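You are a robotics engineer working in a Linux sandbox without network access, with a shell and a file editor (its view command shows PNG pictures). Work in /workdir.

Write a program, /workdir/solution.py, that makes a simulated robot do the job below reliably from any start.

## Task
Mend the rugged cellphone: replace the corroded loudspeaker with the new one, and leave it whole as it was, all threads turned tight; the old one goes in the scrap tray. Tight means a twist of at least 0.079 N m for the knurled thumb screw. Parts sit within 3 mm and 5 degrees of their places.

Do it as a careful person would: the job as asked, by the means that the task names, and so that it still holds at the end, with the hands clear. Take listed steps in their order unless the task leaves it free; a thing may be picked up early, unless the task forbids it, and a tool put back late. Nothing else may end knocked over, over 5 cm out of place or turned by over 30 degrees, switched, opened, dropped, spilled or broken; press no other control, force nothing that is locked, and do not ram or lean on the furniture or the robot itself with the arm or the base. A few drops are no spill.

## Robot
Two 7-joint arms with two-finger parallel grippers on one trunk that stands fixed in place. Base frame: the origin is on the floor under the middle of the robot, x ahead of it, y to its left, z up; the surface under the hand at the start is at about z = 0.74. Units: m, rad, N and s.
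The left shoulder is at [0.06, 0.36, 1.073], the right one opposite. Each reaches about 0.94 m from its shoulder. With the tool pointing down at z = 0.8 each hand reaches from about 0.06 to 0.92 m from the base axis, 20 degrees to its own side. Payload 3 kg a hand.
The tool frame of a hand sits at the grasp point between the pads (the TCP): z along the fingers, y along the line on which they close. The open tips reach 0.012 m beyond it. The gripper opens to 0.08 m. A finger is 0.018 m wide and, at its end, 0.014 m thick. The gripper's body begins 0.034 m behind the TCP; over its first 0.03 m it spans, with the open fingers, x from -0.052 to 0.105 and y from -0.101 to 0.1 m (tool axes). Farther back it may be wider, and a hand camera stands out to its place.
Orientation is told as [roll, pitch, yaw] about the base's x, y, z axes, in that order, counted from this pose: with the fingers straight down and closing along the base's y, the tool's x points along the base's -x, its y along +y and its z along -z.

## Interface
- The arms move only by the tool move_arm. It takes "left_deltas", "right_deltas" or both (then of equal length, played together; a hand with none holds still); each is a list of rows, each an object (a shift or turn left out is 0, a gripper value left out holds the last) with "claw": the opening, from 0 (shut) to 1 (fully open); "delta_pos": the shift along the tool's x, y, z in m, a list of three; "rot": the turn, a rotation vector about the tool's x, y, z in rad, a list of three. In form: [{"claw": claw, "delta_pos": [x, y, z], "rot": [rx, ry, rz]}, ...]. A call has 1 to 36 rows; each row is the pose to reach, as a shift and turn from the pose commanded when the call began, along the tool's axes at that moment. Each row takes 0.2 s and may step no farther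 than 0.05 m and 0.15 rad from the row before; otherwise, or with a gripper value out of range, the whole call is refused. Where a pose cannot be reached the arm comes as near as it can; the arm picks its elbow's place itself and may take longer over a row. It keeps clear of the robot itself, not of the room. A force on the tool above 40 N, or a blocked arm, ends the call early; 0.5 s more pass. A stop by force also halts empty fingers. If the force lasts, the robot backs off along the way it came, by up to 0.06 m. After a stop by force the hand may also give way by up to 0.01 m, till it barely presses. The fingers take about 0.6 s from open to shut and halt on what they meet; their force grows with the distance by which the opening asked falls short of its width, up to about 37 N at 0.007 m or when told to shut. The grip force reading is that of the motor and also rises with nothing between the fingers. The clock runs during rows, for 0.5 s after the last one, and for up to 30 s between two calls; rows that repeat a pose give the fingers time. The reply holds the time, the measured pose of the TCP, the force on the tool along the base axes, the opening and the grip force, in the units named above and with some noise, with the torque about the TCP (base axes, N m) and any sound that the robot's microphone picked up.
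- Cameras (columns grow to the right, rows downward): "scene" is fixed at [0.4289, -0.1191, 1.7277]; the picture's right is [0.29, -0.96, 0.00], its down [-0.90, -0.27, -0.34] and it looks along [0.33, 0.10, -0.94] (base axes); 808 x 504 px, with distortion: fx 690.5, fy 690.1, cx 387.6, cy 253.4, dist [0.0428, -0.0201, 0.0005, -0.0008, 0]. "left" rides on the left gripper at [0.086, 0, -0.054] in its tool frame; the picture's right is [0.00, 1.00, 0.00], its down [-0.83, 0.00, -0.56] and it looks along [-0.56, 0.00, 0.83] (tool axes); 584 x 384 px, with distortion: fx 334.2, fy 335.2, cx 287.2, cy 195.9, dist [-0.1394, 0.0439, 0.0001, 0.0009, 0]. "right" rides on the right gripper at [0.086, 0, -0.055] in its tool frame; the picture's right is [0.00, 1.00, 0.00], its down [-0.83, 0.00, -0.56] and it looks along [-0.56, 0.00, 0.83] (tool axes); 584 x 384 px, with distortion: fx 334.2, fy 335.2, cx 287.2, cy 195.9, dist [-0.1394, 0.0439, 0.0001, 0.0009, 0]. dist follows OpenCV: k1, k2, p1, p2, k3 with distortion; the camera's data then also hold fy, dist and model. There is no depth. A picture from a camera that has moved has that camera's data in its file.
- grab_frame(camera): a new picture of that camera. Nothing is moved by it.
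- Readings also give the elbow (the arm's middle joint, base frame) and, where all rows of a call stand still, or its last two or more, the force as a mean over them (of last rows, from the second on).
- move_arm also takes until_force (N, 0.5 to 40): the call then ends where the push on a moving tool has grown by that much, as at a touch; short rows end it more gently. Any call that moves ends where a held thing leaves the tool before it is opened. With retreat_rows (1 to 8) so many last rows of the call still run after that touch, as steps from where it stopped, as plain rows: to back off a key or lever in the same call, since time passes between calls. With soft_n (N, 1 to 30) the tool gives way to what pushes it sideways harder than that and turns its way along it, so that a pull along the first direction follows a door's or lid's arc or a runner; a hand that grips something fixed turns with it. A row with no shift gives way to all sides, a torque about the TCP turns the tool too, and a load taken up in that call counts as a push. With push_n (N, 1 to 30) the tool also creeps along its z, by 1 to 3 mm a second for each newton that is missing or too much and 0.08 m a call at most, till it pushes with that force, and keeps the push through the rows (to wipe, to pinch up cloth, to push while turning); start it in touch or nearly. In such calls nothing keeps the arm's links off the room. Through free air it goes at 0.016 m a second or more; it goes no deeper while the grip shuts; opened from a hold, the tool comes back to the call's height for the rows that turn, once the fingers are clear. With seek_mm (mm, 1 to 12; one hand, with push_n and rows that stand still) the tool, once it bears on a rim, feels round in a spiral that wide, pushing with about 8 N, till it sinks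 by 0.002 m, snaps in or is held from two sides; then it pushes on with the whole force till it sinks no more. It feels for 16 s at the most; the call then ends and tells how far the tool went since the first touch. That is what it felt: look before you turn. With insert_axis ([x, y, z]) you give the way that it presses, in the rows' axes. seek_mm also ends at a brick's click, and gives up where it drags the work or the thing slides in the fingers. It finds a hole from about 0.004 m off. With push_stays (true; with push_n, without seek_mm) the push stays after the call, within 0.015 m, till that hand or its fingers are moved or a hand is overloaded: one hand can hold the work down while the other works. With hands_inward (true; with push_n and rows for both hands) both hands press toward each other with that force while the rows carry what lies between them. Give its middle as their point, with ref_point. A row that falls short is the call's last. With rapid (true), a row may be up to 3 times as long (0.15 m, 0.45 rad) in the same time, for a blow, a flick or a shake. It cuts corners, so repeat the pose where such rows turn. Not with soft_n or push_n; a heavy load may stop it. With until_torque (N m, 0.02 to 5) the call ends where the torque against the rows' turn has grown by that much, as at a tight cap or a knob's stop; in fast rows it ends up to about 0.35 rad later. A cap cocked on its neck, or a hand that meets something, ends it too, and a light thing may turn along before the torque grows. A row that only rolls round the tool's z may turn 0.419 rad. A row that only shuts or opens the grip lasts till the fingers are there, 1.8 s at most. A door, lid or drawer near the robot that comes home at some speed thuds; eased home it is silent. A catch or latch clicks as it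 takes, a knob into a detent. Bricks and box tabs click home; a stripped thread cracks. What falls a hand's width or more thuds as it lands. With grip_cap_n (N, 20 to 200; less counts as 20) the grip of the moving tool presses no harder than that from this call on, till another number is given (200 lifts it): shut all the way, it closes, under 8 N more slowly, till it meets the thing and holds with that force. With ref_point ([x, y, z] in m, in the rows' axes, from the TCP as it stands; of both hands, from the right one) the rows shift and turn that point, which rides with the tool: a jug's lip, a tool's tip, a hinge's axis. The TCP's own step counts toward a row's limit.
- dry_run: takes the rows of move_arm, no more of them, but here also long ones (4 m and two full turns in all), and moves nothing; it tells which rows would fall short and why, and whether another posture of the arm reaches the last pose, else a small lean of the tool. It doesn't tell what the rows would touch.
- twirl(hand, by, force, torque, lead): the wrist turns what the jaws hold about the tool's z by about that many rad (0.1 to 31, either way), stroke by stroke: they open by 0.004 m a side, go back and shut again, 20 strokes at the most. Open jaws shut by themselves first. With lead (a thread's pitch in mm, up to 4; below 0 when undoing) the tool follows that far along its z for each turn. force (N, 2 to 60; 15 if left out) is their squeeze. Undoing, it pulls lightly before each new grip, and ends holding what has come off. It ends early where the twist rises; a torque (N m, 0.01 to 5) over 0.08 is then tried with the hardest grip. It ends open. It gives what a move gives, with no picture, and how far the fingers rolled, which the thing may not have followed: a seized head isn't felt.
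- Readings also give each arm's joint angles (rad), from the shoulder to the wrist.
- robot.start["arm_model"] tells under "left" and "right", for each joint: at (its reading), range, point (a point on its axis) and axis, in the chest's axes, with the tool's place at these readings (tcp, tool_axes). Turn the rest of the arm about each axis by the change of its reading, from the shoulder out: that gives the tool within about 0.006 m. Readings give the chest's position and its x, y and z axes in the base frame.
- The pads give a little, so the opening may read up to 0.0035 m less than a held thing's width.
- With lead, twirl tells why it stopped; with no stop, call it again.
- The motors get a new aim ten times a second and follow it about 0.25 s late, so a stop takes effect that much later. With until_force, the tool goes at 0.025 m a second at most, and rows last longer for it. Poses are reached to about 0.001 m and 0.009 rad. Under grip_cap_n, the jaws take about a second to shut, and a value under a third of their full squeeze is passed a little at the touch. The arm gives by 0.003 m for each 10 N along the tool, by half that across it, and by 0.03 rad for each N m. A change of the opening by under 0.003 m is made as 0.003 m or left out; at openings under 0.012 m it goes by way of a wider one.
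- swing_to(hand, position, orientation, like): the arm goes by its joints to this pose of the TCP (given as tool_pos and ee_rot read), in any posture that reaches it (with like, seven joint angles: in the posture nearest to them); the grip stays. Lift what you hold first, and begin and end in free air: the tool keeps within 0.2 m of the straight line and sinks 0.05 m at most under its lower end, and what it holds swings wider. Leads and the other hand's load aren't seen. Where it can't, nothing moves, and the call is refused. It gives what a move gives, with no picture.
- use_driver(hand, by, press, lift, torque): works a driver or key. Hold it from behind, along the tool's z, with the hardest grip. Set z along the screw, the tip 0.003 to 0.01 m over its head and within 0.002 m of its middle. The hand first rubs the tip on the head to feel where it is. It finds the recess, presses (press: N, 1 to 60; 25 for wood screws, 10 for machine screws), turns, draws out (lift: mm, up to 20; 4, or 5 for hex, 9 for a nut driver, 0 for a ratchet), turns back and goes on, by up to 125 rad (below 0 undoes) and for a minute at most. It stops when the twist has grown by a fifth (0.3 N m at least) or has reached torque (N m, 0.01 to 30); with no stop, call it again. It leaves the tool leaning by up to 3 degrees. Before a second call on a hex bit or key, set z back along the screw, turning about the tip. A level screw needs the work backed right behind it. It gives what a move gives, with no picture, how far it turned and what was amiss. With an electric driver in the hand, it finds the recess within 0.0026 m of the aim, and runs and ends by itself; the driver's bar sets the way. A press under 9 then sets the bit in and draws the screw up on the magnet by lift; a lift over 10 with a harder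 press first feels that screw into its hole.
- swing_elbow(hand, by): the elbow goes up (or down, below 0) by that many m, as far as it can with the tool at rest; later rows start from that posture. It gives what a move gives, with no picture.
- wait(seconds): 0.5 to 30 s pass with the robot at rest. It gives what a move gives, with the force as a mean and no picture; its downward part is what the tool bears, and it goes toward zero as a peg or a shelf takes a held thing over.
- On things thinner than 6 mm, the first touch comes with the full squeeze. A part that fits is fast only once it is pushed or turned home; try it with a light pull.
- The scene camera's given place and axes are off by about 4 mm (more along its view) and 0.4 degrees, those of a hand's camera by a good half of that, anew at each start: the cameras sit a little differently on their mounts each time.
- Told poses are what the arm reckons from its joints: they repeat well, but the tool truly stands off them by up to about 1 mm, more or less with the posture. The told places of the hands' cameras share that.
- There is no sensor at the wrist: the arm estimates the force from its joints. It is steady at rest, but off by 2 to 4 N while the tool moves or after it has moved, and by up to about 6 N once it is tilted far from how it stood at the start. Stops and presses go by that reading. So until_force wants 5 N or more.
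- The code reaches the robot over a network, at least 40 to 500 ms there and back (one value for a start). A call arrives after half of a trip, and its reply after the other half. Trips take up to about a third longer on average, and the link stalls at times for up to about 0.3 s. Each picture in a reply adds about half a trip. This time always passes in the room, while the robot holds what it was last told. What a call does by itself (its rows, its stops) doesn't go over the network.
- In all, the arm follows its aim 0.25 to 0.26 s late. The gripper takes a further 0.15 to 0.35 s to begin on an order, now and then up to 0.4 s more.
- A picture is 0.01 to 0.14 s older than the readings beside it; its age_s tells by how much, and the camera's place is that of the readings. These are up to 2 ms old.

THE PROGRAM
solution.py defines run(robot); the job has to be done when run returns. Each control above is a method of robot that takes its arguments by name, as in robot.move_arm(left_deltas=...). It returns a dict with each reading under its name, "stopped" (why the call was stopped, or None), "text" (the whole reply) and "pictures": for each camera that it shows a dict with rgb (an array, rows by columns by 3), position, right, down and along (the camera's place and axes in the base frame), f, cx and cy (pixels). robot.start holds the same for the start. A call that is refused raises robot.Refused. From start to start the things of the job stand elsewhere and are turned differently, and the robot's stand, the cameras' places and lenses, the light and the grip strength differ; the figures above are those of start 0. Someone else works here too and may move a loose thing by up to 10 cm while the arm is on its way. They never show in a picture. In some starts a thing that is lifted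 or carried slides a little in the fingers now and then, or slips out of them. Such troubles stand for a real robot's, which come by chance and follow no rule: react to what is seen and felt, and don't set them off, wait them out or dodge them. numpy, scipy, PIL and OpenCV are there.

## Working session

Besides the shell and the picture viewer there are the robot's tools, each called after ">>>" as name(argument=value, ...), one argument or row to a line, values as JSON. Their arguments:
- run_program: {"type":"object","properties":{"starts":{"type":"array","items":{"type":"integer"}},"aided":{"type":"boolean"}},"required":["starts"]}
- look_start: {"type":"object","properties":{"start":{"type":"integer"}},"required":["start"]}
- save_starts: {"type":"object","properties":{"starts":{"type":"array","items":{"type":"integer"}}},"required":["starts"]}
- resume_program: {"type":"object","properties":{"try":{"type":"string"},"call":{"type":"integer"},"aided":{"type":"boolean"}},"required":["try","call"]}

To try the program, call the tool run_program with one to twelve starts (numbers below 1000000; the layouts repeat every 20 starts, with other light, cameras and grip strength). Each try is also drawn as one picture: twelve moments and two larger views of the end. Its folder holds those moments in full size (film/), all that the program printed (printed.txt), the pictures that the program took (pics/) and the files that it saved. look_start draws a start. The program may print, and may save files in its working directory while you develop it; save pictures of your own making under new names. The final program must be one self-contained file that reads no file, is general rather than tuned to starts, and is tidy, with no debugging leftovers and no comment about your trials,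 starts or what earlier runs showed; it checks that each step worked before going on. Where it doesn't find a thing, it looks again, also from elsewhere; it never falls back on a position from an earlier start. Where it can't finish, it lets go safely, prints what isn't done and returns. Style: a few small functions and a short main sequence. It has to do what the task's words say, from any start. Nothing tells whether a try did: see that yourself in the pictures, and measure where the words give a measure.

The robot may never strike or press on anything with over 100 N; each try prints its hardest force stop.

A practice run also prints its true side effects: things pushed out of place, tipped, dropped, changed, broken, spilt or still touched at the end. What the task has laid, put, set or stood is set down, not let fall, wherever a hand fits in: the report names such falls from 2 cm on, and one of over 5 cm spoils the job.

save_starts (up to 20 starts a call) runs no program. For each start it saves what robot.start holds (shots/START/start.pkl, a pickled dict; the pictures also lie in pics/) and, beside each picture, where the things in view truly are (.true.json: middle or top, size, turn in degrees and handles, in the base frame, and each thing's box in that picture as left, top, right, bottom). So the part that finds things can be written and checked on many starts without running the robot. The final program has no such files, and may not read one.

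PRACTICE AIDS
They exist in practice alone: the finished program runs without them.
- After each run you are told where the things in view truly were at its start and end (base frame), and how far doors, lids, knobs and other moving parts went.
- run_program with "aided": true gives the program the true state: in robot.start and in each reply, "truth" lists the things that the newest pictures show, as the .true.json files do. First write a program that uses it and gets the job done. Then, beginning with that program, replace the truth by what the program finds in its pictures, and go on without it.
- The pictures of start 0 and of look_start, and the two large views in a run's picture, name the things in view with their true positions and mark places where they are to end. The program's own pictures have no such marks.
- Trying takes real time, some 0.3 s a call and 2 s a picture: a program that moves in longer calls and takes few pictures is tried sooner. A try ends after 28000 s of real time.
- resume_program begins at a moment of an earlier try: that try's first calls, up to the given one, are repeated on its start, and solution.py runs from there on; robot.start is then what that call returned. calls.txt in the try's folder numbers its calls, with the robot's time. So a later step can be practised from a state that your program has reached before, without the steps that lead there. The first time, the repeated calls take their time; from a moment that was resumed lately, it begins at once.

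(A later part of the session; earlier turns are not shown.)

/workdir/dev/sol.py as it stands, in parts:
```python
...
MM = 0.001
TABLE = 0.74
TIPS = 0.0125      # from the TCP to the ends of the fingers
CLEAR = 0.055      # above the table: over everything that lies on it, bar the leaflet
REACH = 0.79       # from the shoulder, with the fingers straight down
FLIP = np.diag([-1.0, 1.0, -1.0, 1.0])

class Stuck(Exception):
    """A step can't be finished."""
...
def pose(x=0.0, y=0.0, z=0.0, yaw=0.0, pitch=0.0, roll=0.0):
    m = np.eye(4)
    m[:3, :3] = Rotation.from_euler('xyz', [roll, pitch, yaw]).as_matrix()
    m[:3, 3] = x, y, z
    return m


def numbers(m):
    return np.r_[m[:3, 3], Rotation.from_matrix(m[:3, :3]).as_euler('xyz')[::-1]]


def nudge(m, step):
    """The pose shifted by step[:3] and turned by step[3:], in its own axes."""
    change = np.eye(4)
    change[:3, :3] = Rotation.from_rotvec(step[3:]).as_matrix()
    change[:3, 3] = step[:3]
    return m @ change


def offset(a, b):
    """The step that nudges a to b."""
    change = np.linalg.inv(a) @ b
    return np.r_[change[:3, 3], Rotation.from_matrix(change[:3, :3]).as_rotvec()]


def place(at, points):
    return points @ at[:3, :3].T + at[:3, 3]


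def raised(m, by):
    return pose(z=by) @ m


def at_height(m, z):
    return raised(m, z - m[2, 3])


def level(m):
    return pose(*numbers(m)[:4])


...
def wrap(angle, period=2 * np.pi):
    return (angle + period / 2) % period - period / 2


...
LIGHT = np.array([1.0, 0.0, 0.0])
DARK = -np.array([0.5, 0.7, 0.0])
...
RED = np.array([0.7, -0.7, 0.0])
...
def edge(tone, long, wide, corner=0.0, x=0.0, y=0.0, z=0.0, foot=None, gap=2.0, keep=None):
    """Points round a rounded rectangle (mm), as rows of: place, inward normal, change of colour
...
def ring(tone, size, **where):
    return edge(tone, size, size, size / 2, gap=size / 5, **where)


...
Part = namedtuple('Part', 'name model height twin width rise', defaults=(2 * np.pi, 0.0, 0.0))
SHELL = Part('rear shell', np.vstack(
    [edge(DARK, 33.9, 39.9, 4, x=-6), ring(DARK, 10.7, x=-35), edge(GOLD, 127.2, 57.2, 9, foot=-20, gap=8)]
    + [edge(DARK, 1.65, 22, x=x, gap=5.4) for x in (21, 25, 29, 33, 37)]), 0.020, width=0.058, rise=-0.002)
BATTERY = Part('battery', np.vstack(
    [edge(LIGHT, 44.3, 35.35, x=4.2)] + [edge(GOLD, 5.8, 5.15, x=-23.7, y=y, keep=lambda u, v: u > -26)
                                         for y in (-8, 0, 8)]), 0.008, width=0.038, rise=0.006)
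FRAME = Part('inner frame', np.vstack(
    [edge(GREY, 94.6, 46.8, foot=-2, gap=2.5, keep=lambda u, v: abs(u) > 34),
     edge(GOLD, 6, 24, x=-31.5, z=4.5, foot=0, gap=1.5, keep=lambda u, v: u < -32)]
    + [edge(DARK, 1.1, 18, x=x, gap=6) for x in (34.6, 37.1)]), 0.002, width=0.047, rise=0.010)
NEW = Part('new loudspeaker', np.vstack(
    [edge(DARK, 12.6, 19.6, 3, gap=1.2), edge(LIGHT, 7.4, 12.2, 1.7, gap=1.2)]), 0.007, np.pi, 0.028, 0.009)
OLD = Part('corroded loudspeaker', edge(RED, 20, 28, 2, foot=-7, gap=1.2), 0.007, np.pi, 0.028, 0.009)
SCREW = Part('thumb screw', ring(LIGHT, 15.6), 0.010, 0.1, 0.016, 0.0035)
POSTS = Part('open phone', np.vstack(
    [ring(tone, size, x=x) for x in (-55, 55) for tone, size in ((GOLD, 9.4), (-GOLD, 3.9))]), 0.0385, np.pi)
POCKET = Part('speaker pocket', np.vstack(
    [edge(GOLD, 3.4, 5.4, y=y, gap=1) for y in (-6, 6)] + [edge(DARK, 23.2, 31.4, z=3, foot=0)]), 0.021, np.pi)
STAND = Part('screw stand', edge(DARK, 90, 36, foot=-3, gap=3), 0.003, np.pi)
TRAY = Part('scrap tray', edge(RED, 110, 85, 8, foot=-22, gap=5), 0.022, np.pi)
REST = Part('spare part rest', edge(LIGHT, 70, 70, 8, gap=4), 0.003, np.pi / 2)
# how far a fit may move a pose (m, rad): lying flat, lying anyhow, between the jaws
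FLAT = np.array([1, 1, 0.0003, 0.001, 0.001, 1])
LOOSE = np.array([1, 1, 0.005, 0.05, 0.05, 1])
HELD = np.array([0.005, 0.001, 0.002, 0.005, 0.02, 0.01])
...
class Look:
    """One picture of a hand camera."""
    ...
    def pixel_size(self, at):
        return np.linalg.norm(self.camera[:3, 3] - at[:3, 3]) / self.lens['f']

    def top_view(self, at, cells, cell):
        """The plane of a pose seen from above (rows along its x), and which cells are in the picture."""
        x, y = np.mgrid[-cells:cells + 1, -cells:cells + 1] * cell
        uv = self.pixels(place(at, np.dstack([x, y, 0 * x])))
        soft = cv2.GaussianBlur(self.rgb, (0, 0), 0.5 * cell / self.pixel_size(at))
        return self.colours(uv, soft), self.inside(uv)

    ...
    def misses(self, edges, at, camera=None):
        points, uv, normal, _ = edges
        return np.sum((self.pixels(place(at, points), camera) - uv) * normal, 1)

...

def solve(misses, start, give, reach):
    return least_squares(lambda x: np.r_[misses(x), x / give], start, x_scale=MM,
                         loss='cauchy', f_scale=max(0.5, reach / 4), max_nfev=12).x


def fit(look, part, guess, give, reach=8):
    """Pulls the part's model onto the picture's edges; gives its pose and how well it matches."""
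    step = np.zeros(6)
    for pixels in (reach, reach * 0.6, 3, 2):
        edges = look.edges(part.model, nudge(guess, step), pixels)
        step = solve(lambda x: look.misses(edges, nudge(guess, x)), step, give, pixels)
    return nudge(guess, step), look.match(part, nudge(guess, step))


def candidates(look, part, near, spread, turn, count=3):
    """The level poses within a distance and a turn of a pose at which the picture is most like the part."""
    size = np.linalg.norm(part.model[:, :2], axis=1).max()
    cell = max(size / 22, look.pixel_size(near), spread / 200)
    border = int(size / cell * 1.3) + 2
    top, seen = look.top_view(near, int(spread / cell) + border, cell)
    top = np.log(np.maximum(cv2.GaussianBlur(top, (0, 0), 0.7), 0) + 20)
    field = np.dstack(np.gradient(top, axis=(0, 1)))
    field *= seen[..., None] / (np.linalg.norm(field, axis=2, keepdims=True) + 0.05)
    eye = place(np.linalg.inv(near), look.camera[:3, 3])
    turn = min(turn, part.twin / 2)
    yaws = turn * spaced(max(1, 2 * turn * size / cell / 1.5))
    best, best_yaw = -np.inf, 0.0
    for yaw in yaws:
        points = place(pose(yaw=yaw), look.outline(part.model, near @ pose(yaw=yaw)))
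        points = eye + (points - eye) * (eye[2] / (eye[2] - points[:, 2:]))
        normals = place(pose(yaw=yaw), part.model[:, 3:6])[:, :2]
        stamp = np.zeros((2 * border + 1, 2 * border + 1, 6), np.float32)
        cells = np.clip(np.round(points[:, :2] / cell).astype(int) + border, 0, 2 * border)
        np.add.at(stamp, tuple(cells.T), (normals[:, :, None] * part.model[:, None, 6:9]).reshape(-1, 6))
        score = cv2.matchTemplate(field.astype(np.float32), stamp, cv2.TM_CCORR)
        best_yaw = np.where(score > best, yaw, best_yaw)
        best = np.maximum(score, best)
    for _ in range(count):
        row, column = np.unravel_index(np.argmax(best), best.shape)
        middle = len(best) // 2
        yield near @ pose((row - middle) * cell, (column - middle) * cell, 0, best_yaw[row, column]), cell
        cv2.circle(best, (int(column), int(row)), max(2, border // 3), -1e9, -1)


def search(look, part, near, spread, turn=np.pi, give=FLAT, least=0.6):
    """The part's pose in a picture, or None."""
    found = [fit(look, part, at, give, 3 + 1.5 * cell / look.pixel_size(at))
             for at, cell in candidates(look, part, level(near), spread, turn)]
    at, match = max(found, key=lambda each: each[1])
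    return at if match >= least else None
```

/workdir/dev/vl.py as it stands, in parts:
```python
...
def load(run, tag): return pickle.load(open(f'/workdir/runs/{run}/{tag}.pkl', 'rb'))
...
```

View /workdir/dev/a.png

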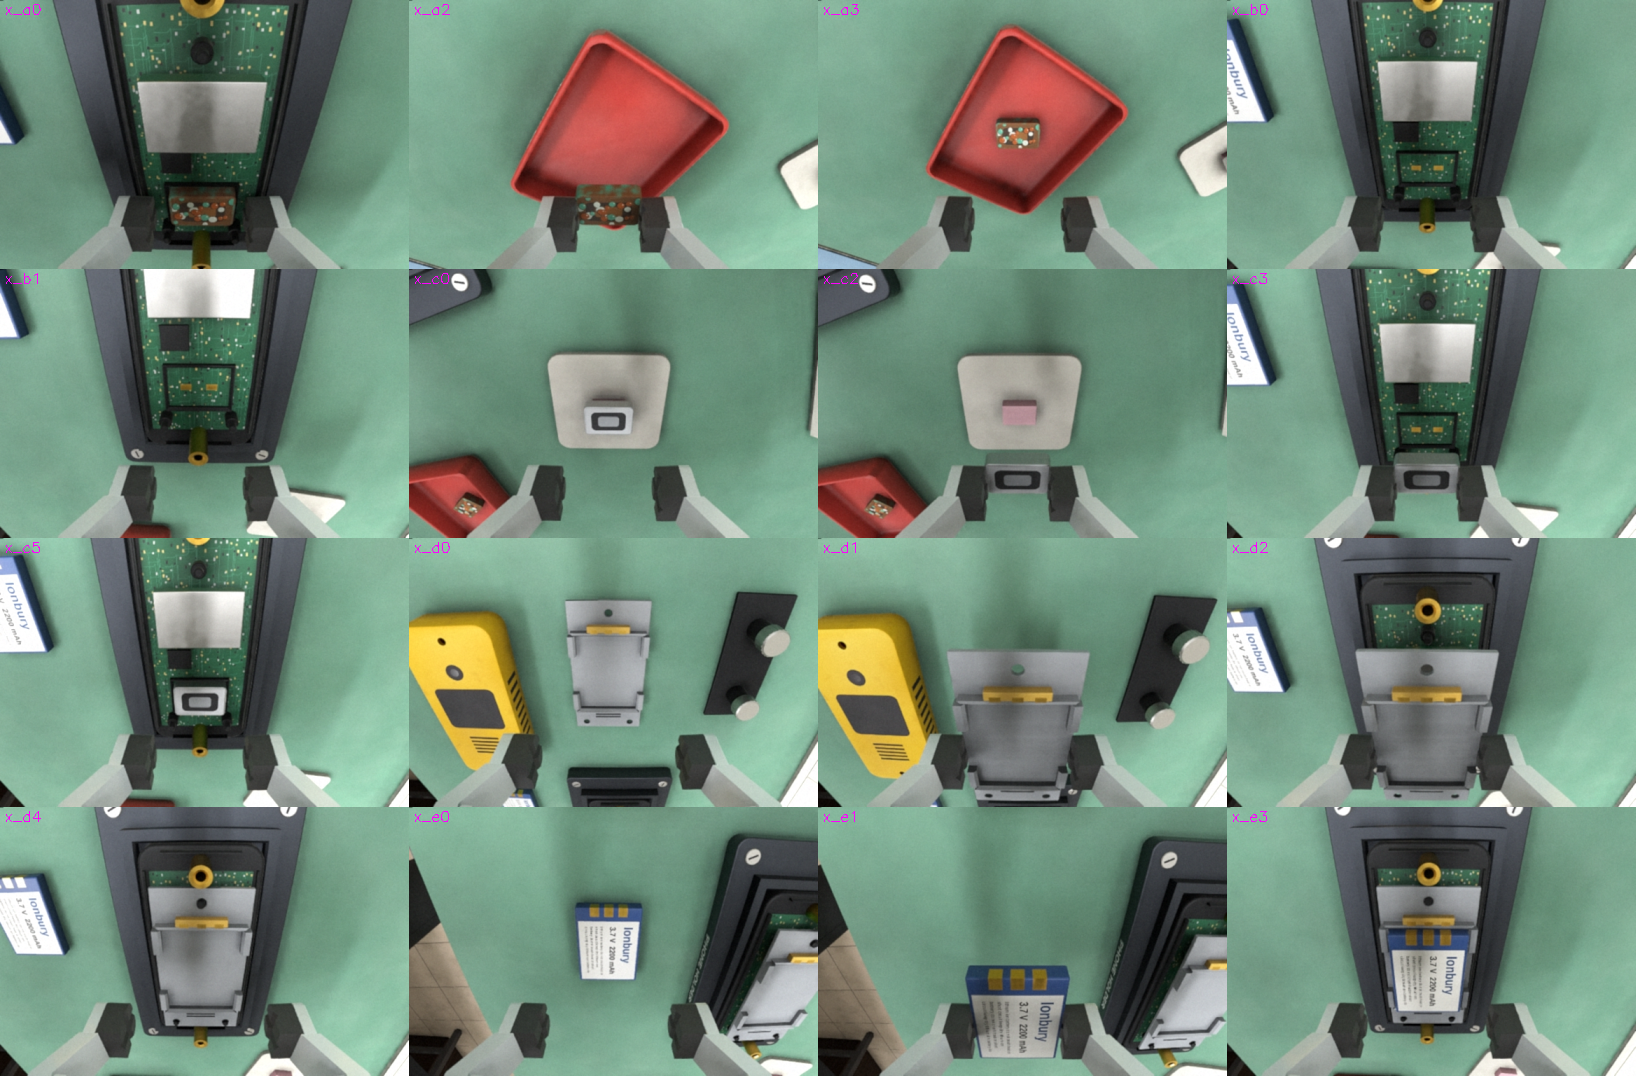

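View /workdir/dev/b.png

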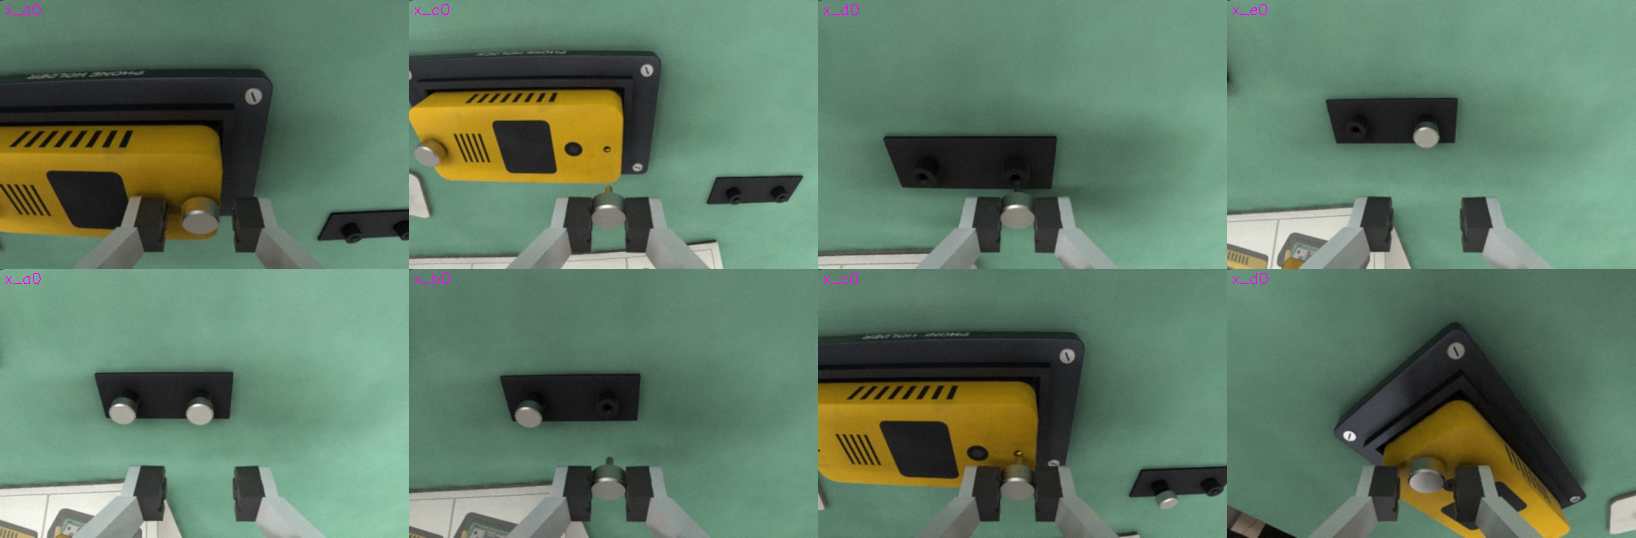

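```bash
cd /workdir; cat > dev/t8.py <<'E'
import json, glob, numpy as np, pickle
for s in range(20):
    T = {}
    for f in glob.glob(f'shots/{s}/pics/*.true.json'):
        for t in json.load(open(f))['things']:
            if 'centre' in t: T[t['name']] = t
    st = pickle.load(open(f'shots/{s}/start.pkl', 'rb'))
    sh = [np.array(st['chest position']) + st['arm_model'][h]['joints'][0]['point'] if 'joints' in st['arm_model'][h] else None for h in ('left', 'right')]
    d = lambda p: [round(float(np.linalg.norm(np.array(p[:2]) - q[:2])), 3) for q in sh]
    ph = np.array(T['rugged cellphone']['centre']); lf = T['leaflet']
    rel = lambda n: np.round(np.array(T[n]['centre'][:2]) - ph[:2], 3).tolist()
    print(s, ph[:2], 'pocket', d(ph + [0, -.027, 0]), 'new', d(T['new loudspeaker']['centre']), rel('new loudspeaker'), T['new loudspeaker']['yaw'], 'tray', d(T['scrap tray']['centre']), rel('scrap tray'), 'leaf', rel('leaflet'), lf['yaw'])
print(json.dumps(st['arm_model']['left'])[:600]); print(list(st), list(st['pictures']['left']))
E
python dev/t8.py
```

```text
Traceback (most recent call last):
  File "/workdir/dev/t8.py", line 12, in <module>
    print(s, ph[:2], 'pocket', d(ph + [0, -.027, 0]), 'new', d(T['new loudspeaker']['centre']), rel('new loudspeaker'), T['new loudspeaker']['yaw'], 'tray', d(T['scrap tray']['centre']), rel('scrap tray'), 'leaf', rel('leaflet'), lf['yaw'])
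                               ~^^^^^^^^^^^^^^^^^^^^
  File "/workdir/dev/t8.py", line 9, in <lambda>
    d = lambda p: [round(float(np.linalg.norm(np.array(p[:2]) - q[:2])), 3) for q in sh]
                                                                ~^^^^
TypeError: 'NoneType' object is not subscriptable
```

```bash
cd /workdir; python - <<'E'
import pickle, json
st = pickle.load(open('shots/0/start.pkl', 'rb'))
print(str(st['arm_model']['left'])[:900]); print(list(st), list(st['pictures']['left']))
E
```

```text
{'at': [0.1782, -0.02356, 0.08133, 2.20627, 0.00192, 0.95888, 0.25883], 'range': [[-2.86234, 2.86234], [-1.72788, 1.72788], [-2.86234, 2.86234], [0.10472, 3.03687], [-2.86234, 2.86234], [-0.57596, 3.12414], [-3.64774, 2.07694]], 'point': [[0.06, 0.36, 0.0], [0.06, 0.36, 0.0], [0.0526, 0.3613, 0.3159], [0.1324, 0.3402, 0.3179], [0.482, 0.2476, 0.1648], [0.482, 0.2476, 0.1648], [0.5671, 0.2252, 0.0578]], 'axis': [[0.0, 0.0, -1.0], [0.1772, 0.9842, 0.0], [0.0233, -0.0042, -0.9997], [0.2566, 0.9665, 0.0019], [-0.7914, 0.209, 0.5745], [0.2556, 0.9668, 0.0004], [0.0, -0.0004, 1.0]], 'slides': [False, False, False, False, False, False, False], 'tcp': [0.5671, 0.2252, -0.0422], 'tool_axes': [[-1.0, -0.0004, 0.0], [-0.0004, 1.0, 0.0004], [0.0, 0.0004, -1.0]]}
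['stopped', 'text', 'time_s', 'left_tool_pos', 'left_ee_rot', 'left_force', 'left_torque', 'left_width', 'left_grasp_force', 'left_joint angles', 'left_elbow', 'right_tool_pos', 'right_ee_rot', 'right_force', 'right_torque', 'right_width', 'right_grasp_force', 'right_joint angles', 'right_elbow', 'chest position', 'chest axes', 'pictures', 'arm_model'] ['position', 'right', 'down', 'along', 'f', 'cx', 'cy', 'fy', 'dist', 'model', 'age_s', 'rgb']
```

```bash
cd /workdir; sed -i "s/sh = .*/sh = [np.array(st['chest position']) + st['arm_model'][h]['point'][0] for h in ('left', 'right')]/; \$d" dev/t8.py; python dev/t8.py
```

```text
0 [0.708 0.01 ] pocket [0.75, 0.733] new [0.942, 0.756] [0.095, -0.229] -98.0 tray [0.826, 0.592] [-0.07, -0.24] leaf [0.243, 0.083] -94.0Traceback (most recent call last):
  File "/workdir/dev/t8.py", line 10, in <module>
    ph = np.array(T['rugged cellphone']['centre']); lf = T['leaflet']
                                                         ~^^^^^^^^^^^
KeyError: 'leaflet'
```

```bash
cd /workdir; sed -i "s/lf = T\['leaflet'\]/lf = T.setdefault('leaflet', dict(centre=ph, yaw=0))/; s/^    d = lambda/    [T.setdefault(n, dict(centre=[0, 0], yaw=0)) for n in ('new loudspeaker', 'scrap tray')]\n    d = lambda/" dev/t8.py; python dev/t8.py
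```

```text
0 [0.708 0.01 ] pocket [0.75, 0.733] new [0.942, 0.756] [0.095, -0.229] -98.0 tray [0.826, 0.592] [-0.07, -0.24] leaf [0.243, 0.083] -94.0
1 [0.658 0.11 ] pocket [0.659, 0.744] new [0.817, 0.657] [0.029, -0.273] -75.0 tray [0.695, 0.638] [-0.039, -0.163] leaf [0.0, 0.0] 0
2 [0.558 0.01 ] pocket [0.625, 0.605] new [0.774, 0.59] [0.062, -0.185] -82.0 tray [0.729, 0.447] [-0.07, -0.24] leaf [0.26, 0.079] -79.0
3 [0.608 0.16 ] pocket [0.593, 0.737] new [0.762, 0.633] [0.04, -0.285] -96.0 tray [0.61, 0.604] [-0.059, -0.165] leaf [0.286, -0.107] -78.0
4 [0.608 0.11 ] pocket [0.614, 0.705] new [0.76, 0.702] [0.086, -0.169] -105.0 tray [0.684, 0.53] [-0.07, -0.24] leaf [0.289, -0.009] -82.0
5 [0.658 0.06 ] pocket [0.682, 0.716] new [0.714, 0.636] [-0.03, -0.133] -86.0 tray [0.755, 0.558] [-0.07, -0.24] leaf [0.0, 0.0] 0
6 [0.608 0.11 ] pocket [0.614, 0.705] new [0.73, 0.682] [0.058, -0.158] -55.0 tray [0.621, 0.577] [-0.07, -0.147] leaf [0.274, -0.003] -94.0
7 [0.558 0.11 ] pocket [0.57, 0.667] new [0.71, 0.492] [-0.04, -0.292] -75.0 tray [0.61, 0.55] [-0.045, -0.158] leaf [0.294, -0.014] -106.0
8 [0.608 0.06 ] pocket [0.638, 0.675] new [0.739, 0.63] [0.027, -0.164] -95.0 tray [0.721, 0.511] [-0.07, -0.24] leaf [0.0, 0.0] 0
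9 [0.608 0.06 ] pocket [0.638, 0.674] new [0.841, 0.663] [0.092, -0.246] -89.0 tray [0.708, 0.57] [-0.03, -0.183] leaf [0.275, 0.077] -85.0
10 [0.608 0.11 ] pocket [0.614, 0.705] new [0.792, 0.769] [0.144, -0.135] -57.0 tray [0.685, 0.531] [-0.07, -0.24] leaf [0.0, 0.0] 0
11 [0.758 0.06 ] pocket [0.771, 0.801] new [0.946, 0.81] [0.089, -0.226] -124.0 tray [0.828, 0.653] [-0.07, -0.24] leaf [0.0, 0.0] 0
12 [0.658 0.06 ] pocket [0.682, 0.716] new [0.855, 0.651] [0.036, -0.274] -61.0 tray [0.755, 0.558] [-0.07, -0.24] leaf [0.0, 0.0] 0
13 [0.608 0.11 ] pocket [0.614, 0.705] new [0.8, 0.672] [0.084, -0.241] -94.0 tray [0.661, 0.578] [-0.047, -0.182] leaf [0.285, -0.067] -79.0
14 [0.608 0.06 ] pocket [0.638, 0.674] new [0.795, 0.768] [0.145, -0.089] -109.0 tray [0.682, 0.562] [-0.048, -0.164] leaf [0.0, 0.0] 0
15 [0.658 0.21 ] pocket [0.624, 0.808] new [0.73, 0.776] [0.062, -0.162] -85.0 tray [0.638, 0.684] [-0.045, -0.168] leaf [0.0, 0.0] 0
16 [0.658 0.06 ] pocket [0.682, 0.716] new [0.794, 0.735] [0.074, -0.122] -85.0 tray [0.755, 0.558] [-0.07, -0.24] leaf [0.0, 0.0] 0
17 [0.608 0.11 ] pocket [0.614, 0.705] new [0.772, 0.607] [0.025, -0.268] -89.0 tray [0.684, 0.53] [-0.07, -0.24] leaf [0.273, 0.062] -100.0
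18 [0.708 0.16 ] pocket [0.687, 0.814] new [0.793, 0.825] [0.076, -0.124] -95.0 tray [0.702, 0.714] [-0.038, -0.148] leaf [0.0, 0.0] 0
19 [0.608 0.06 ] pocket [0.638, 0.674] new [0.752, 0.691] [0.075, -0.121] -84.0 tray [0.7, 0.56] [-0.041, -0.183] leaf [0.323, -0.05] -95.0
```

```bash
cd /workdir; python - <<'E'
s = open('dev/sol.py').read()
head = s[:s.index("def solve(")]
head = head.replace("STAND = Part('screw stand', edge(DARK, 90, 36, foot=-3, gap=3), 0.003, np.pi)", "STAND = Part('screw stand', edge(DARK, 36, 90, foot=-3, gap=3), 0.003, np.pi)")
head = head.replace("edge(RED, 110, 85, 8, foot=-22, gap=5)", "edge(RED, 85, 110, 8, foot=-22, gap=5)")
head = head.replace("SCREW = Part('thumb screw', ring(LIGHT, 15.6), 0.010, 0.1, 0.016, 0.0035)",
 "SCRAP = OLD._replace(model=edge(-RED, 20, 28, 2, foot=-7, gap=1.2))\nSCREW = Part('thumb screw', ring(LIGHT, 15.6), 0.010, 0.001, 0.016, 0.0035)")
head = head.replace("FLAT = np.array([1, 1, 0.0003, 0.001, 0.001, 1])", "FLAT = np.array([1, 1, 1e-6, 1e-5, 1e-5, 1])")
cand = s[s.index("def candidates("):s.index("def search(")]
tail = '''def solve(misses, start, give, reach):
    return least_squares(lambda x: np.r_[misses(x), x / give], start, x_scale=np.minimum(give, MM),
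                         loss='cauchy', f_scale=max(0.5, reach / 4), max_nfev=12).x


def fit(looks, part, guess, give, reach=8):
    """Pulls the part's model onto the pictures' edges; gives its pose and how well it matches."""
    step = np.zeros(6)
    for pixels in (reach, reach * 0.6, 3, 2):
        edges = [(look, look.edges(part.model, nudge(guess, step), pixels)) for look in looks]
        step = solve(lambda x: np.concatenate([look.misses(each, nudge(guess, x)) for look, each in edges]),
                     step, give, pixels)
    at = nudge(guess, step)
    return at, np.mean([look.match(part, at) for look in looks])


''' + cand + '''def search(look, part, near, spread, turn=np.pi):
    """The poses near a pose at which a picture shows the part, the likeliest first."""
    found = [fit([look], part, at, FLAT, 3 + 1.5 * cell / look.pixel_size(at))
             for at, cell in candidates(look, part, level(near), spread, turn)]
    return [at for at, match in sorted(found, key=lambda each: -each[1]) if match > 0.45]


def free_spot(look, part, near, hands):
    """The nearest pose on bare table that leaves room for the part and the fingers."""
    cell, cells = 0.004, 80
    middle = pose(near[0, 3], near[1, 3], TABLE)
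    top, seen = look.top_view(middle, cells, cell)
    tint = np.log(np.maximum(top, 0) + 10)
    tint -= np.median(tint[seen], 0)
    shade = tint.mean(2)
    bare = seen & (np.abs(tint - shade[..., None]).max(2) < 0.1) & (np.abs(shade) < 0.5)
    room = cv2.distanceTransform(np.pad(bare, 1).astype(np.uint8), cv2.DIST_L2, 5)[1:-1, 1:-1] * cell
    needed = max(np.abs(part.model[:, 0]).max(), part.width / 2 + 0.022) + 0.016
    steps = (np.argwhere(room > needed) - cells) * cell
    spots = [pose(*(near[:2, 3] + step), TABLE + part.height, numbers(near)[3])
             for step in sorted(steps, key=np.linalg.norm) if step[0] <= 0]
    for spot in spots:
        if all(hand.strain(spot) == 0 for hand in hands):
            return spot
    raise Stuck(f'there is no room to lay the {part.name} down')


# ---------------------------------------------------------------- moving

class Hand:
    """One arm with its camera. Rows count from the pose last told, so that is kept as `aim`."""

    def __init__(self, robot, side):
        self.robot, self.side, self.sign, self.load = robot, side, {'left': 1, 'right': -1}[side], None
        self.read(robot.start)
        self.aim = self.at
        self.shoulder = np.add(robot.start['chest position'], robot.start['arm_model'][side]['point'][0])
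        self.wrist_middle = np.mean(robot.start['arm_model'][side]['range'][6])
        picture, camera = robot.start['pictures'][side], np.eye(4)
        camera[:3] = np.transpose([picture[key] for key in ('right', 'down', 'along', 'position')])
        self.mount = nudge(np.eye(4), offset(self.at, camera))

    def read(self, reply):
        self.at = pose(*reply[self.side + '_tool_pos'], *reply[self.side + '_ee_rot'][::-1])
        self.width, self.stopped = reply[self.side + '_width'], reply['stopped']
        self.wrist, self.twist = reply[self.side + '_joint angles'][6], reply[self.side + '_torque'][2]

    def bearing(self, at):
        return np.arctan2(*(at[:3, 3] - self.shoulder)[1::-1])

    def strain(self, at):
        """How far a place lies beyond reach with the fingers straight down."""
        return max(0.0, np.linalg.norm((at[:3, 3] - self.shoulder)[:2]) - REACH)

    def easy_yaw(self, at):
        """The yaw at which the wrist would stand in the middle of its range at that place."""
        return (numbers(self.aim)[3] - self.sign * (self.wrist - self.wrist_middle)
                + self.bearing(at) - self.bearing(self.aim))

    def facing(self, at):
        """The two wrists are mirror images: the right hand takes things the other way round."""
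        return at if self.side == 'left' else at @ pose(yaw=np.pi)

    def leaning(self, at):
        """The pose with the fingers leaning outward as far as is needed to reach it."""
        out, lean = self.bearing(at), np.eye(4)
        lean[:3, 3] = at[:3, 3]
        return lean @ pose(yaw=out, pitch=-5 * self.strain(at)) @ pose(yaw=-out) @ np.linalg.inv(lean) @ at

    def over(self, at):
        """The pose high enough for the fingers and their load to pass over everything."""
        below = max(TIPS, self.load.rise + self.load.height if self.load else 0)
        return at_height(at, max(at[2, 3], TABLE + CLEAR + below))

    def play(self, path, opening=None, **options):
        steps = [offset(self.aim @ FLIP, at @ FLIP).tolist() for at in path]
        rows = [dict(delta_pos=step[:3], rot=step[3:]) for step in steps]
        if opening is not None:
            rows[0]['claw'] = min(opening / 0.08, 1.0)
        self.read(self.robot.move_arm(**{self.side + '_deltas': rows}, **options))
        self.aim = self.at if self.stopped else path[-1]
        if self.load and self.width < self.load.width / 2:
            self.load = None
            raise Slipped

    def move(self, goal, opening=None, step=0.04, settle=0, **options):
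        """Goes straight to a pose, turning the way round that the wrist allows."""
        start, end, middle = numbers(self.aim), numbers(goal), self.easy_yaw(goal)
        end[3] = middle + wrap(end[3] - middle)
        rows = max(np.linalg.norm((end - start)[:3]) / step, np.linalg.norm((end - start)[3:]) / 0.12)
        path = [pose(*each) for each in np.linspace(start, end, int(rows) + 2)[1:]] + [goal] * settle
        for first in range(0, len(path), 25):
            self.play(path[first:first + 25], opening, **options)
            if self.stopped and options:
                return
            if self.stopped:
                raise Stuck(f'the {self.side} arm was stopped: {self.stopped}')
        if settle:
            self.aim = nudge(goal, offset(goal, self.at) / 2)

    def lower(self, goal, force=6):
        """Goes down gently to a pose, or as far as it can; gives the height that is left."""
        self.move(goal, step=0.002, until_force=force)
        if self.stopped:
            self.aim = at_height(goal, self.at[2, 3])
        return self.at[2, 3] - goal[2, 3]

    def rise(self):
        self.move(self.over(self.aim), step=0.006, until_force=20)
        if self.stopped:
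            raise Stuck(f'the {self.side} hand is caught')

    def jaws(self, opening):
        self.load = None
        self.play([self.aim], opening)

    def twirl(self, axis, **options):
        """Turns what the jaws hold; if it ends open, the hand is set back on the axis."""
        self.read(self.robot.twirl(hand=self.side, **options))
        self.aim, reason = self.at, self.stopped
        if self.width > SCREW.width + 0.003:
            self.play([pose(*axis[:2, 3], *numbers(self.at)[2:4])])
        return reason

    def look(self, view, opening=None):
        self.move(view, opening, settle=2)
        return Look(self.robot.grab_frame(camera=self.side)['pictures'][self.side], self.at, self.mount)

    def view(self, at, height):
        """The pose at that height over a place from which the camera has it in sight."""
        back = min(0.0, 0.054 - 0.6 * height)
        return self.leaning(self.over(self.facing(level(at)) @ pose(back, 0, height)))

    def retire(self):
        self.move(self.over(self.aim))
        self.move(pose(0.45, self.sign * 0.4, TABLE + 0.26), 0.08)


def calibrate(hand, shell):
    """Finds how the camera truly sits on the hand, from views of the shell from all sides."""
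    easy = hand.easy_yaw(shell)
    views = [(1.0, 0.10, 0.0), (1.0, 0.06, 0.4), (2.0, 0.045, 0.0), (0.0, 0.045, 0.0), (-1.0, 0.08, 0.0),
             (-2.0, 0.045, 0.0)]
    looks = [hand.look(hand.leaning(pose(*raised(shell, up)[:3, 3], easy + hand.sign * yaw, pitch)), 0.08)
             for yaw, up, pitch in views]
    found = search(looks[0], SHELL, shell, 0.03, 0.2)
    shell, step = found[0] if found else shell, np.zeros(12)
    give = np.r_[1, 1, 0.0001, 0.001, 0.001, 1, [0.01] * 3, [0.003] * 3]
    for pixels in (20, 12, 7, 4, 2, 2):
        model = SHELL.model if pixels < 5 else SHELL.model[SHELL.model[:, 0] < 0.015]
        edges = [(look, look.edges(model, nudge(shell, step[:6]), pixels)) for look in looks]
        step = solve(lambda x: np.concatenate([
            look.misses(each, nudge(shell, x[:6]), look.hand @ nudge(hand.mount, x[6:])) for look, each in edges]),
            step, give, pixels)
        for look in looks:
            look.camera = look.hand @ nudge(hand.mount, step[6:])
    if np.median([look.match(SHELL, nudge(shell, step[:6])) for look in looks]) < 0.6:
        raise Stuck(f'the pictures of the {hand.side} camera make no sense')
    hand.mount = nudge(hand.mount, step[6:])


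def measure(hand, part, near):
    """The pose of a part that lies about there, from two close looks; or None."""
    view = hand.view(near, 0.045)
    aside = hand.look(view @ pose(0, -np.copysign(0.04, view[0, 1]), 0.02), None if hand.load else 0.08)
    for at in search(aside, part, near, 0.02, 0.3)[:1]:
        looks = [aside, hand.look(hand.view(at, 0.045))]
        at, match = fit(looks, part, at, LOOSE)
        if abs(at[2, 3] - near[2, 3]) < 0.0015 and at[2, 2] > np.cos(0.05):
            at, match = fit(looks, part, at_height(level(at), near[2, 3]), FLAT, 4)
        if match > 0.6:
            turn = numbers(at)[3] - numbers(near)[3]
            return at @ pose(yaw=wrap(turn, part.twin) - turn)
    return None


def find(hand, part, near):
    """Measures a part where it is thought to be, or else looks for it from higher up and other sides."""
    at = measure(hand, part, near)
    if at is not None:
        return at
    for height, spread, yaw in ((0.14, 0.13, 0.0), (0.14, 0.13, 0.8), (0.28, 0.3, 0.0), (0.28, 0.3, -0.8)):
        look = hand.look(hand.view(near @ pose(yaw=yaw), height))
        for guess in search(look, part, near, spread):
            at = measure(hand, part, guess)
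            if at is not None:
                return at
    raise Stuck(f'the {part.name} is nowhere to be seen')


def grasp(hand, part, at):
    """Shuts the jaws on a part; tells whether they hold it."""
    grip = hand.leaning(hand.facing(at) @ pose(z=part.rise))
    grip = at_height(grip, max(grip[2, 3], TABLE + TIPS))
    hand.move(hand.over(grip), part.width + 0.014, settle=1)
    if hand.lower(grip, 8) < 0.002:
        hand.jaws(0.0)
    if abs(hand.width + 0.001 - part.width) < 0.002:
        return True
    let_go(hand, part)
    return False


def let_go(hand, part):
    hand.jaws(part.width + 0.014)
    hand.rise()


def held(hand, part, grip, view):
    """The part's pose in the hand, as seen when the hand is at the view."""
    look = hand.look(view)
    at, match = fit([look], part, look.hand @ grip, HELD)
    return np.linalg.inv(look.hand) @ at if match > 0.5 else grip


def put(hand, part, grip, goal):
    """Lowers the held part into its place, feeling for it if it lands on a rim."""
    grip = held(hand, part, grip, hand.over(hand.leaning(goal @ np.linalg.inv(grip))))
    down = hand.leaning(goal @ np.linalg.inv(grip))
    hand.move(at_height(down, hand.aim[2, 3] - 0.003))
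    left = hand.lower(raised(down, -0.004)) - 0.004
    if left > 0.0015:
        hand.play([hand.aim] * 3, push_n=8, seek_mm=3)
        hand.aim = hand.at
    let_go(hand, part)


def undo(hand, at):
    """Turns the gripped screw till it comes off its thread."""
    for _ in range(8):
        hand.twirl(at, by=-31, force=20, lead=-PITCH)
        if hand.width < SCREW.width + 0.003:
            return
    raise Stuck('a thumb screw does not come off')


def tighten(hand, at):
    """Turns the gripped screw down and then tight."""
    for _ in range(8):
        if hand.twirl(at, by=31, force=15, lead=PITCH, torque=0.1):
            break
    else:
        raise Stuck('a thumb screw does not take')
    hand.rise()


# ---------------------------------------------------------------- the job

# mark: the thing by which the place is found (None: the base); at: the part's pose on it; play: in m
Seat = namedtuple('Seat', 'mark at play', defaults=(0.0015,))


class Bench:
    """The two hands, and where each thing was last seen."""

    def __init__(self, robot):
        self.hands = Hand(robot, 'left'), Hand(robot, 'right')
        self.working, self.seen = None, {}

    def use(self, hand):
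        if self.working not in (None, hand):
            self.working.retire()
        self.working = hand
        return hand

    def hand_for(self, *places):
        return self.use(min(self.hands, key=lambda hand: max(map(hand.strain, places))))

    def find(self, hand, part):
        self.seen[part.name] = find(hand, part, self.seen[part.name])
        return self.seen[part.name]

    def where(self, seat):
        return seat.at if seat.mark is None else self.seen[seat.mark.name] @ seat.at

    def survey(self):
        """Finds the things from high up, and learns each camera on the closed phone."""
        left, right = self.hands
        for hand, y, parts in ((right, -0.1, {'tray': (TRAY, TRAY.height, ALONG), 'rest': (REST, REST.height, ALONG)}),
                               (left, 0.2, {'stand': (STAND, STAND.height, 0.0), 'shell': (SHELL, 0.041, ALONG)})):
            look = self.use(hand).look(pose(0.5, hand.sign * 0.22, TABLE + 0.33))
            for part, top, yaw in parts.values():
                near = pose(0.65, y, TABLE + top, yaw)
                self.seen[part.name] = (search(look, part, near, 0.3) + [near])[0]
        for hand in (right, left):
            calibrate(self.use(hand), self.seen[SHELL.name])
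        phone = self.find(left, SHELL)
        for part, seat in ((POSTS, pose(z=-0.0025)), (FRAME, pose(z=-0.011)), (BATTERY, pose(z=-0.0025)),
                           (POCKET, pose(0.027, 0, -0.020)), (OLD, pose(0.027, 0, -0.013))):
            self.seen[part.name] = phone @ seat
        self.seen[NEW.name] = pose(*self.seen[REST.name][:2, 3], TABLE + 0.019, ALONG)

    def bring(self, part, seat, threaded=False, there=None):
        """Takes a part from where it lies and sets it into a seat."""
        hand = self.hand_for(self.seen[part.name], self.where(seat))
        if seat.mark and seat.mark.name not in (STAND.name, TRAY.name):
            self.find(hand, seat.mark)
        at = self.find(hand, part)
        for _ in range(TRIES):
            try:
                if grasp(hand, part, at):
                    grip = np.linalg.inv(hand.at) @ at
                    if threaded:
                        undo(hand, at)
                        grip, threaded = pose(z=-part.rise), False
                    hand.load = part
                    hand.rise()
                    if seat.mark and seat.mark.name in (STAND.name, TRAY.name):
                        self.find(hand, seat.mark)
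                    put(hand, part, grip, self.where(seat))
                    self.seen[part.name] = self.where(seat)
            except Slipped:
                hand.rise()
                self.seen[part.name] = at_height(level(hand.at @ grip), TABLE + part.height)
            at = self.find(hand, there or part)
            miss = offset(self.where(seat), at)
            if np.linalg.norm(miss[:3]) < seat.play and np.linalg.norm(miss[3:]) < 30 * seat.play:
                return
        raise Stuck(f'the {part.name} does not get to its place')

    def lay_aside(self, part, hands):
        at = self.seen[part.name]
        hand = self.hand_for(at)
        phone = self.seen[POSTS.name]
        look = hand.look(pose(phone[0, 3] - 0.17, phone[1, 3], TABLE + 0.32))
        self.bring(part, Seat(None, free_spot(look, part, phone, hands), 0.03))


def mend(bench):
    bench.survey()
    left = bench.hands[0]
    screws = [SCREW._replace(name=f'{end} thumb screw') for end in ('upper', 'lower')]
    holes = [Seat(SHELL, pose(x, 0, 0.015, -ALONG), 0.003) for x in (-0.055, 0.055)]
    for screw, hole, y in zip(screws, holes, (0.025, -0.025)):
        bench.seen[screw.name] = raised(bench.where(hole), -0.005)
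        bench.bring(screw, Seat(STAND, pose(0, y, 0.020), 0.004), threaded=True)
    for part in (SHELL, BATTERY, FRAME):
        bench.lay_aside(part, [left])
    bench.bring(OLD, Seat(TRAY, pose(z=-0.011), 0.02), there=SCRAP)
    if all(hand.strain(bench.seen[NEW.name]) + hand.strain(bench.seen[POCKET.name]) for hand in bench.hands):
        bench.lay_aside(NEW, bench.hands)
    bench.bring(NEW, Seat(POCKET, pose(z=0.007)))
    bench.bring(FRAME, Seat(POSTS, pose(z=-0.0085)))
    bench.bring(BATTERY, Seat(FRAME, pose(z=0.0085)))
    bench.bring(SHELL, Seat(POSTS, pose(z=0.0025)))
    for screw, hole in zip(screws, holes):
        bench.bring(screw, hole)
        at = bench.seen[screw.name]
        if grasp(left, screw, at):
            tighten(left, at)


def run(robot):
    bench = Bench(robot)
    try:
        mend(bench)
    except (Stuck, robot.Refused) as trouble:
        print('Not finished:', trouble)
    for hand in bench.hands:
        hand.retire()
'''
head = head.replace("FLIP = np.diag", "ALONG = -np.pi / 2  # the yaw at which the phone is first looked for\nPITCH = 0.8        # of the thumb screws, in mm\nTRIES = 4\nFLIP = np.diag")
open('dev/sol.py', 'w').write(head + tail)
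E
cat > dev/hook.py <<'E'


# ======================================================================== development hook
import pickle, time, json, os, traceback
np.set_printoptions(suppress=True, linewidth=250, precision=1, floatmode='fixed')
LOG = open('log.txt', 'w')
DEV = dict(calls=0, looks=0, truth=None, t=0, bench=None)
def log(*a): print(f"{DEV['calls']:4d} {DEV['t']:7.1f}", *a, file=LOG, flush=True)
def show(m): n = numbers(m); return np.r_[n[:3] * 1000, np.degrees(n[3:])]
def small(s): return np.r_[s[:3] * 1000, np.degrees(s[3:])]
KEYS = {'rear shell': 'shell', 'battery': 'battery', 'inner frame': 'frame', 'new loudspeaker': 'new loud', 'corroded loudspeaker': 'corroded',
        'open phone': 'rugged', 'speaker pocket': 'rugged', 'screw stand': 'screw stand', 'scrap tray': 'scrap tray', 'spare part rest': 'part rest'}
def true_of(part, near):
    T = [t for t in DEV['truth'] or [] if KEYS.get(part.name, 'thumb') in t['name'] and 'centre' in t]
    if not T: return None
    t = min(T, key=lambda t: np.linalg.norm(np.array(t['centre'][:2]) - near[:2, 3]))
    return [round(v * 1000) for v in t['centre']] + [t['yaw'], t['tilt']]
class Spy:
    def __init__(s, robot): s.robot, s.start, s.Refused = robot, robot.start, robot.Refused
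    def __getattr__(s, name):
        def call(**kw):
            r = getattr(s.robot, name)(**kw); DEV['calls'] += 1
            if r.get('truth'): DEV['truth'] = r['truth']['things'] if isinstance(r['truth'], dict) else r['truth']
            if name == 'grab_frame': return r
            DEV['t'] = r['time_s']
            h = kw.get('hand') or ('left' if 'right_deltas' not in kw else 'right')
            rows = kw.get(h + '_deltas', [])
            extra = [l[:150] for l in r['text'].split('\n') if not l.startswith(('left_', 'right_', 'chest', 'time_s', 'left joints', 'right joints')) and 'by as much as was asked' not in l]
            log('   ', name[:5], h[0], len(rows), {k: v for k, v in kw.items() if 'deltas' not in k and k != 'hand'} or '', np.r_[np.array(r[h + '_tool_pos']) * 1000, np.degrees(r[h + '_ee_rot'][::-1])],
                'F', np.array(r[h + '_force']), 'Tz', r[h + '_torque'][2], 'w', r[h + '_width'], 'g', r[h + '_grasp_force'], 'STOP' if r['stopped'] else '', extra or '')
            return r
        return call
_look = Hand.look
def look_(self, view, opening=None):
    l = _look(self, view, opening); DEV['looks'] += 1; l.n = DEV['looks']
    p = dict(l.lens); p['rgb'] = cv2.imencode('.png', p['rgb'])[1]
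    pickle.dump(dict(pic=p, hand=l.hand, mount=self.mount, truth=DEV['truth'], side=self.side, load=self.load and self.load.name), open(f'L{l.n:03d}.pkl', 'wb'))
    return l
Hand.look = look_
_fit = fit
def fit(looks, part, guess, give, reach=8):
    at, match = _fit(looks, part, guess, give, reach)
    if len(looks) > 1 or give is HELD:
        kind = 'HELD' if give is HELD else 'FLAT' if give is FLAT else 'LOOSE'
        log('  fit', kind, part.name, [l.n for l in looks], show(at), round(float(match), 2), 'step', small(offset(guess, at)), 'true', true_of(part, at))
        DEV.setdefault('fits', []).append(dict(kind=kind, part=part.name, looks=[l.n for l in looks], at=at, match=match, guess=guess))
        pickle.dump(DEV['fits'], open('fits.pkl', 'wb'))
    return at, match
_calibrate = calibrate
def calibrate(hand, shell):
    m = hand.mount; _calibrate(hand, shell); log('calibrated', hand.side, small(offset(m, hand.mount)))
_put = put
def put(hand, part, grip, goal):
    log('put', part.name, 'grip', show(grip), 'goal', show(goal)); r = _put(hand, part, grip, goal); log('put done, true', true_of(part, goal)); return r
_bring = Bench.bring
def bring_(self, part, seat, *a, **kw):
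    log('=== bring', part.name, 'to', seat.mark and seat.mark.name)
    pickle.dump(dict(seen=self.seen, mounts=[h.mount for h in self.hands], aims=[h.aim for h in self.hands], working=self.working and self.working.side), open(f"state{DEV['calls']}.pkl", 'wb'))
    return _bring(self, part, seat, *a, **kw)
Bench.bring = bring_
_run = run
def run(robot):
    t0 = time.process_time()
    try: _run(Spy(robot))
    except Exception:
        log(traceback.format_exc()); print(traceback.format_exc()[-600:])
    log('end; cpu', time.process_time() - t0); print('calls', DEV['calls'], 'looks', DEV['looks'], 't', DEV['t'])
E
cat dev/sol.py dev/hook.py > solution.py; python -c "import solution"; rm -f log.txt; wc dev/sol.py; head -5 runs/013_start4/calls.txt
```

```text
  632  3656 28823 dev/sol.py
1 2.2 s move_arm
2 2.5 s grab_frame
3 6.3 s move_arm
4 6.5 s grab_frame
5 8.4 s move_arm
```

>>> run_program(
  starts=[4,11],
  aided=true,
)

```text
start 4: the program ran to its end; ended at 103 s after 65 calls; force stops 0; side effects: none; picture: runs/015_start4/film.png
truly, at the start (base frame, m): new loudspeaker middle [0.694, -0.059, 0.755], turned -105.0 degrees; yellow rear shell middle [0.608, 0.11, 0.771], turned -90.0 degrees; knurled thumb screw middle [0.608, 0.165, 0.782], turned -90.0 degrees; knurled thumb screw middle [0.608, 0.055, 0.782], turned -90.0 degrees; scrap tray top [0.538, -0.13, 0.744], turned -90.0 degrees; rugged cellphone middle [0.608, 0.11, 0.766], turned -90.0 degrees; scrap tray middle [0.538, -0.13, 0.751], turned -90.0 degrees; screw stand middle [0.688, 0.31, 0.746], turned -90.0 degrees; spare part rest middle [0.694, -0.059, 0.746], turned -105.0 degrees; leaflet middle [0.897, 0.101, 0.873], turned -82.0 degrees
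truly, at the end (base frame, m): new loudspeaker middle [0.694, -0.059, 0.755], turned -105.0 degrees; yellow rear shell middle [0.608, 0.11, 0.771], turned -90.0 degrees; knurled thumb screw middle [0.608, 0.165, 0.782], turned -90.0 degrees; knurled thumb screw middle [0.608, 0.055, 0.782], turned -90.0 degrees; scrap tray top [0.538, -0.13, 0.744], turned -90.0 degrees; screw stand middle [0.688, 0.31, 0.746], turned -90.0 degrees; scrap tray middle [0.538, -0.13, 0.751], turned -90.0 degrees; module board middle [0.603, -0.675, 0.746], turned -90.0 degrees; rugged cellphone middle [0.608, 0.11, 0.766], turned -90.0 degrees
Not finished: the upper thumb screw is nowhere to be seen
calls 65 looks 27 t 103.0

start 11: the program ran to its end; ended at 96 s after 65 calls; force stops 0; side effects: none; picture: runs/015_start11/film.png
truly, at the start (base frame, m): new loudspeaker middle [0.847, -0.166, 0.755], turned -124.0 degrees; yellow rear shell middle [0.758, 0.06, 0.771], turned -90.0 degrees; knurled thumb screw middle [0.758, 0.115, 0.782], turned -90.0 degrees; knurled thumb screw middle [0.758, 0.005, 0.782], turned -90.0 degrees; scrap tray top [0.688, -0.18, 0.744], turned -90.0 degrees; rugged cellphone middle [0.758, 0.06, 0.766], turned -90.0 degrees; screw stand middle [0.838, 0.26, 0.746], turned -90.0 degrees; scrap tray middle [0.688, -0.18, 0.751], turned -90.0 degrees
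truly, at the end (base frame, m): new loudspeaker middle [0.847, -0.166, 0.755], turned -124.0 degrees; yellow rear shell middle [0.758, 0.06, 0.771], turned -90.0 degrees; knurled thumb screw middle [0.758, 0.115, 0.782], turned -90.0 degrees; knurled thumb screw middle [0.758, 0.005, 0.782], turned -90.0 degrees; scrap tray top [0.688, -0.18, 0.744], turned -90.0 degrees; scrap tray middle [0.688, -0.18, 0.751], turned -90.0 degrees
Not finished: the upper thumb screw is nowhere to be seen
calls 65 looks 27 t 96.0
```

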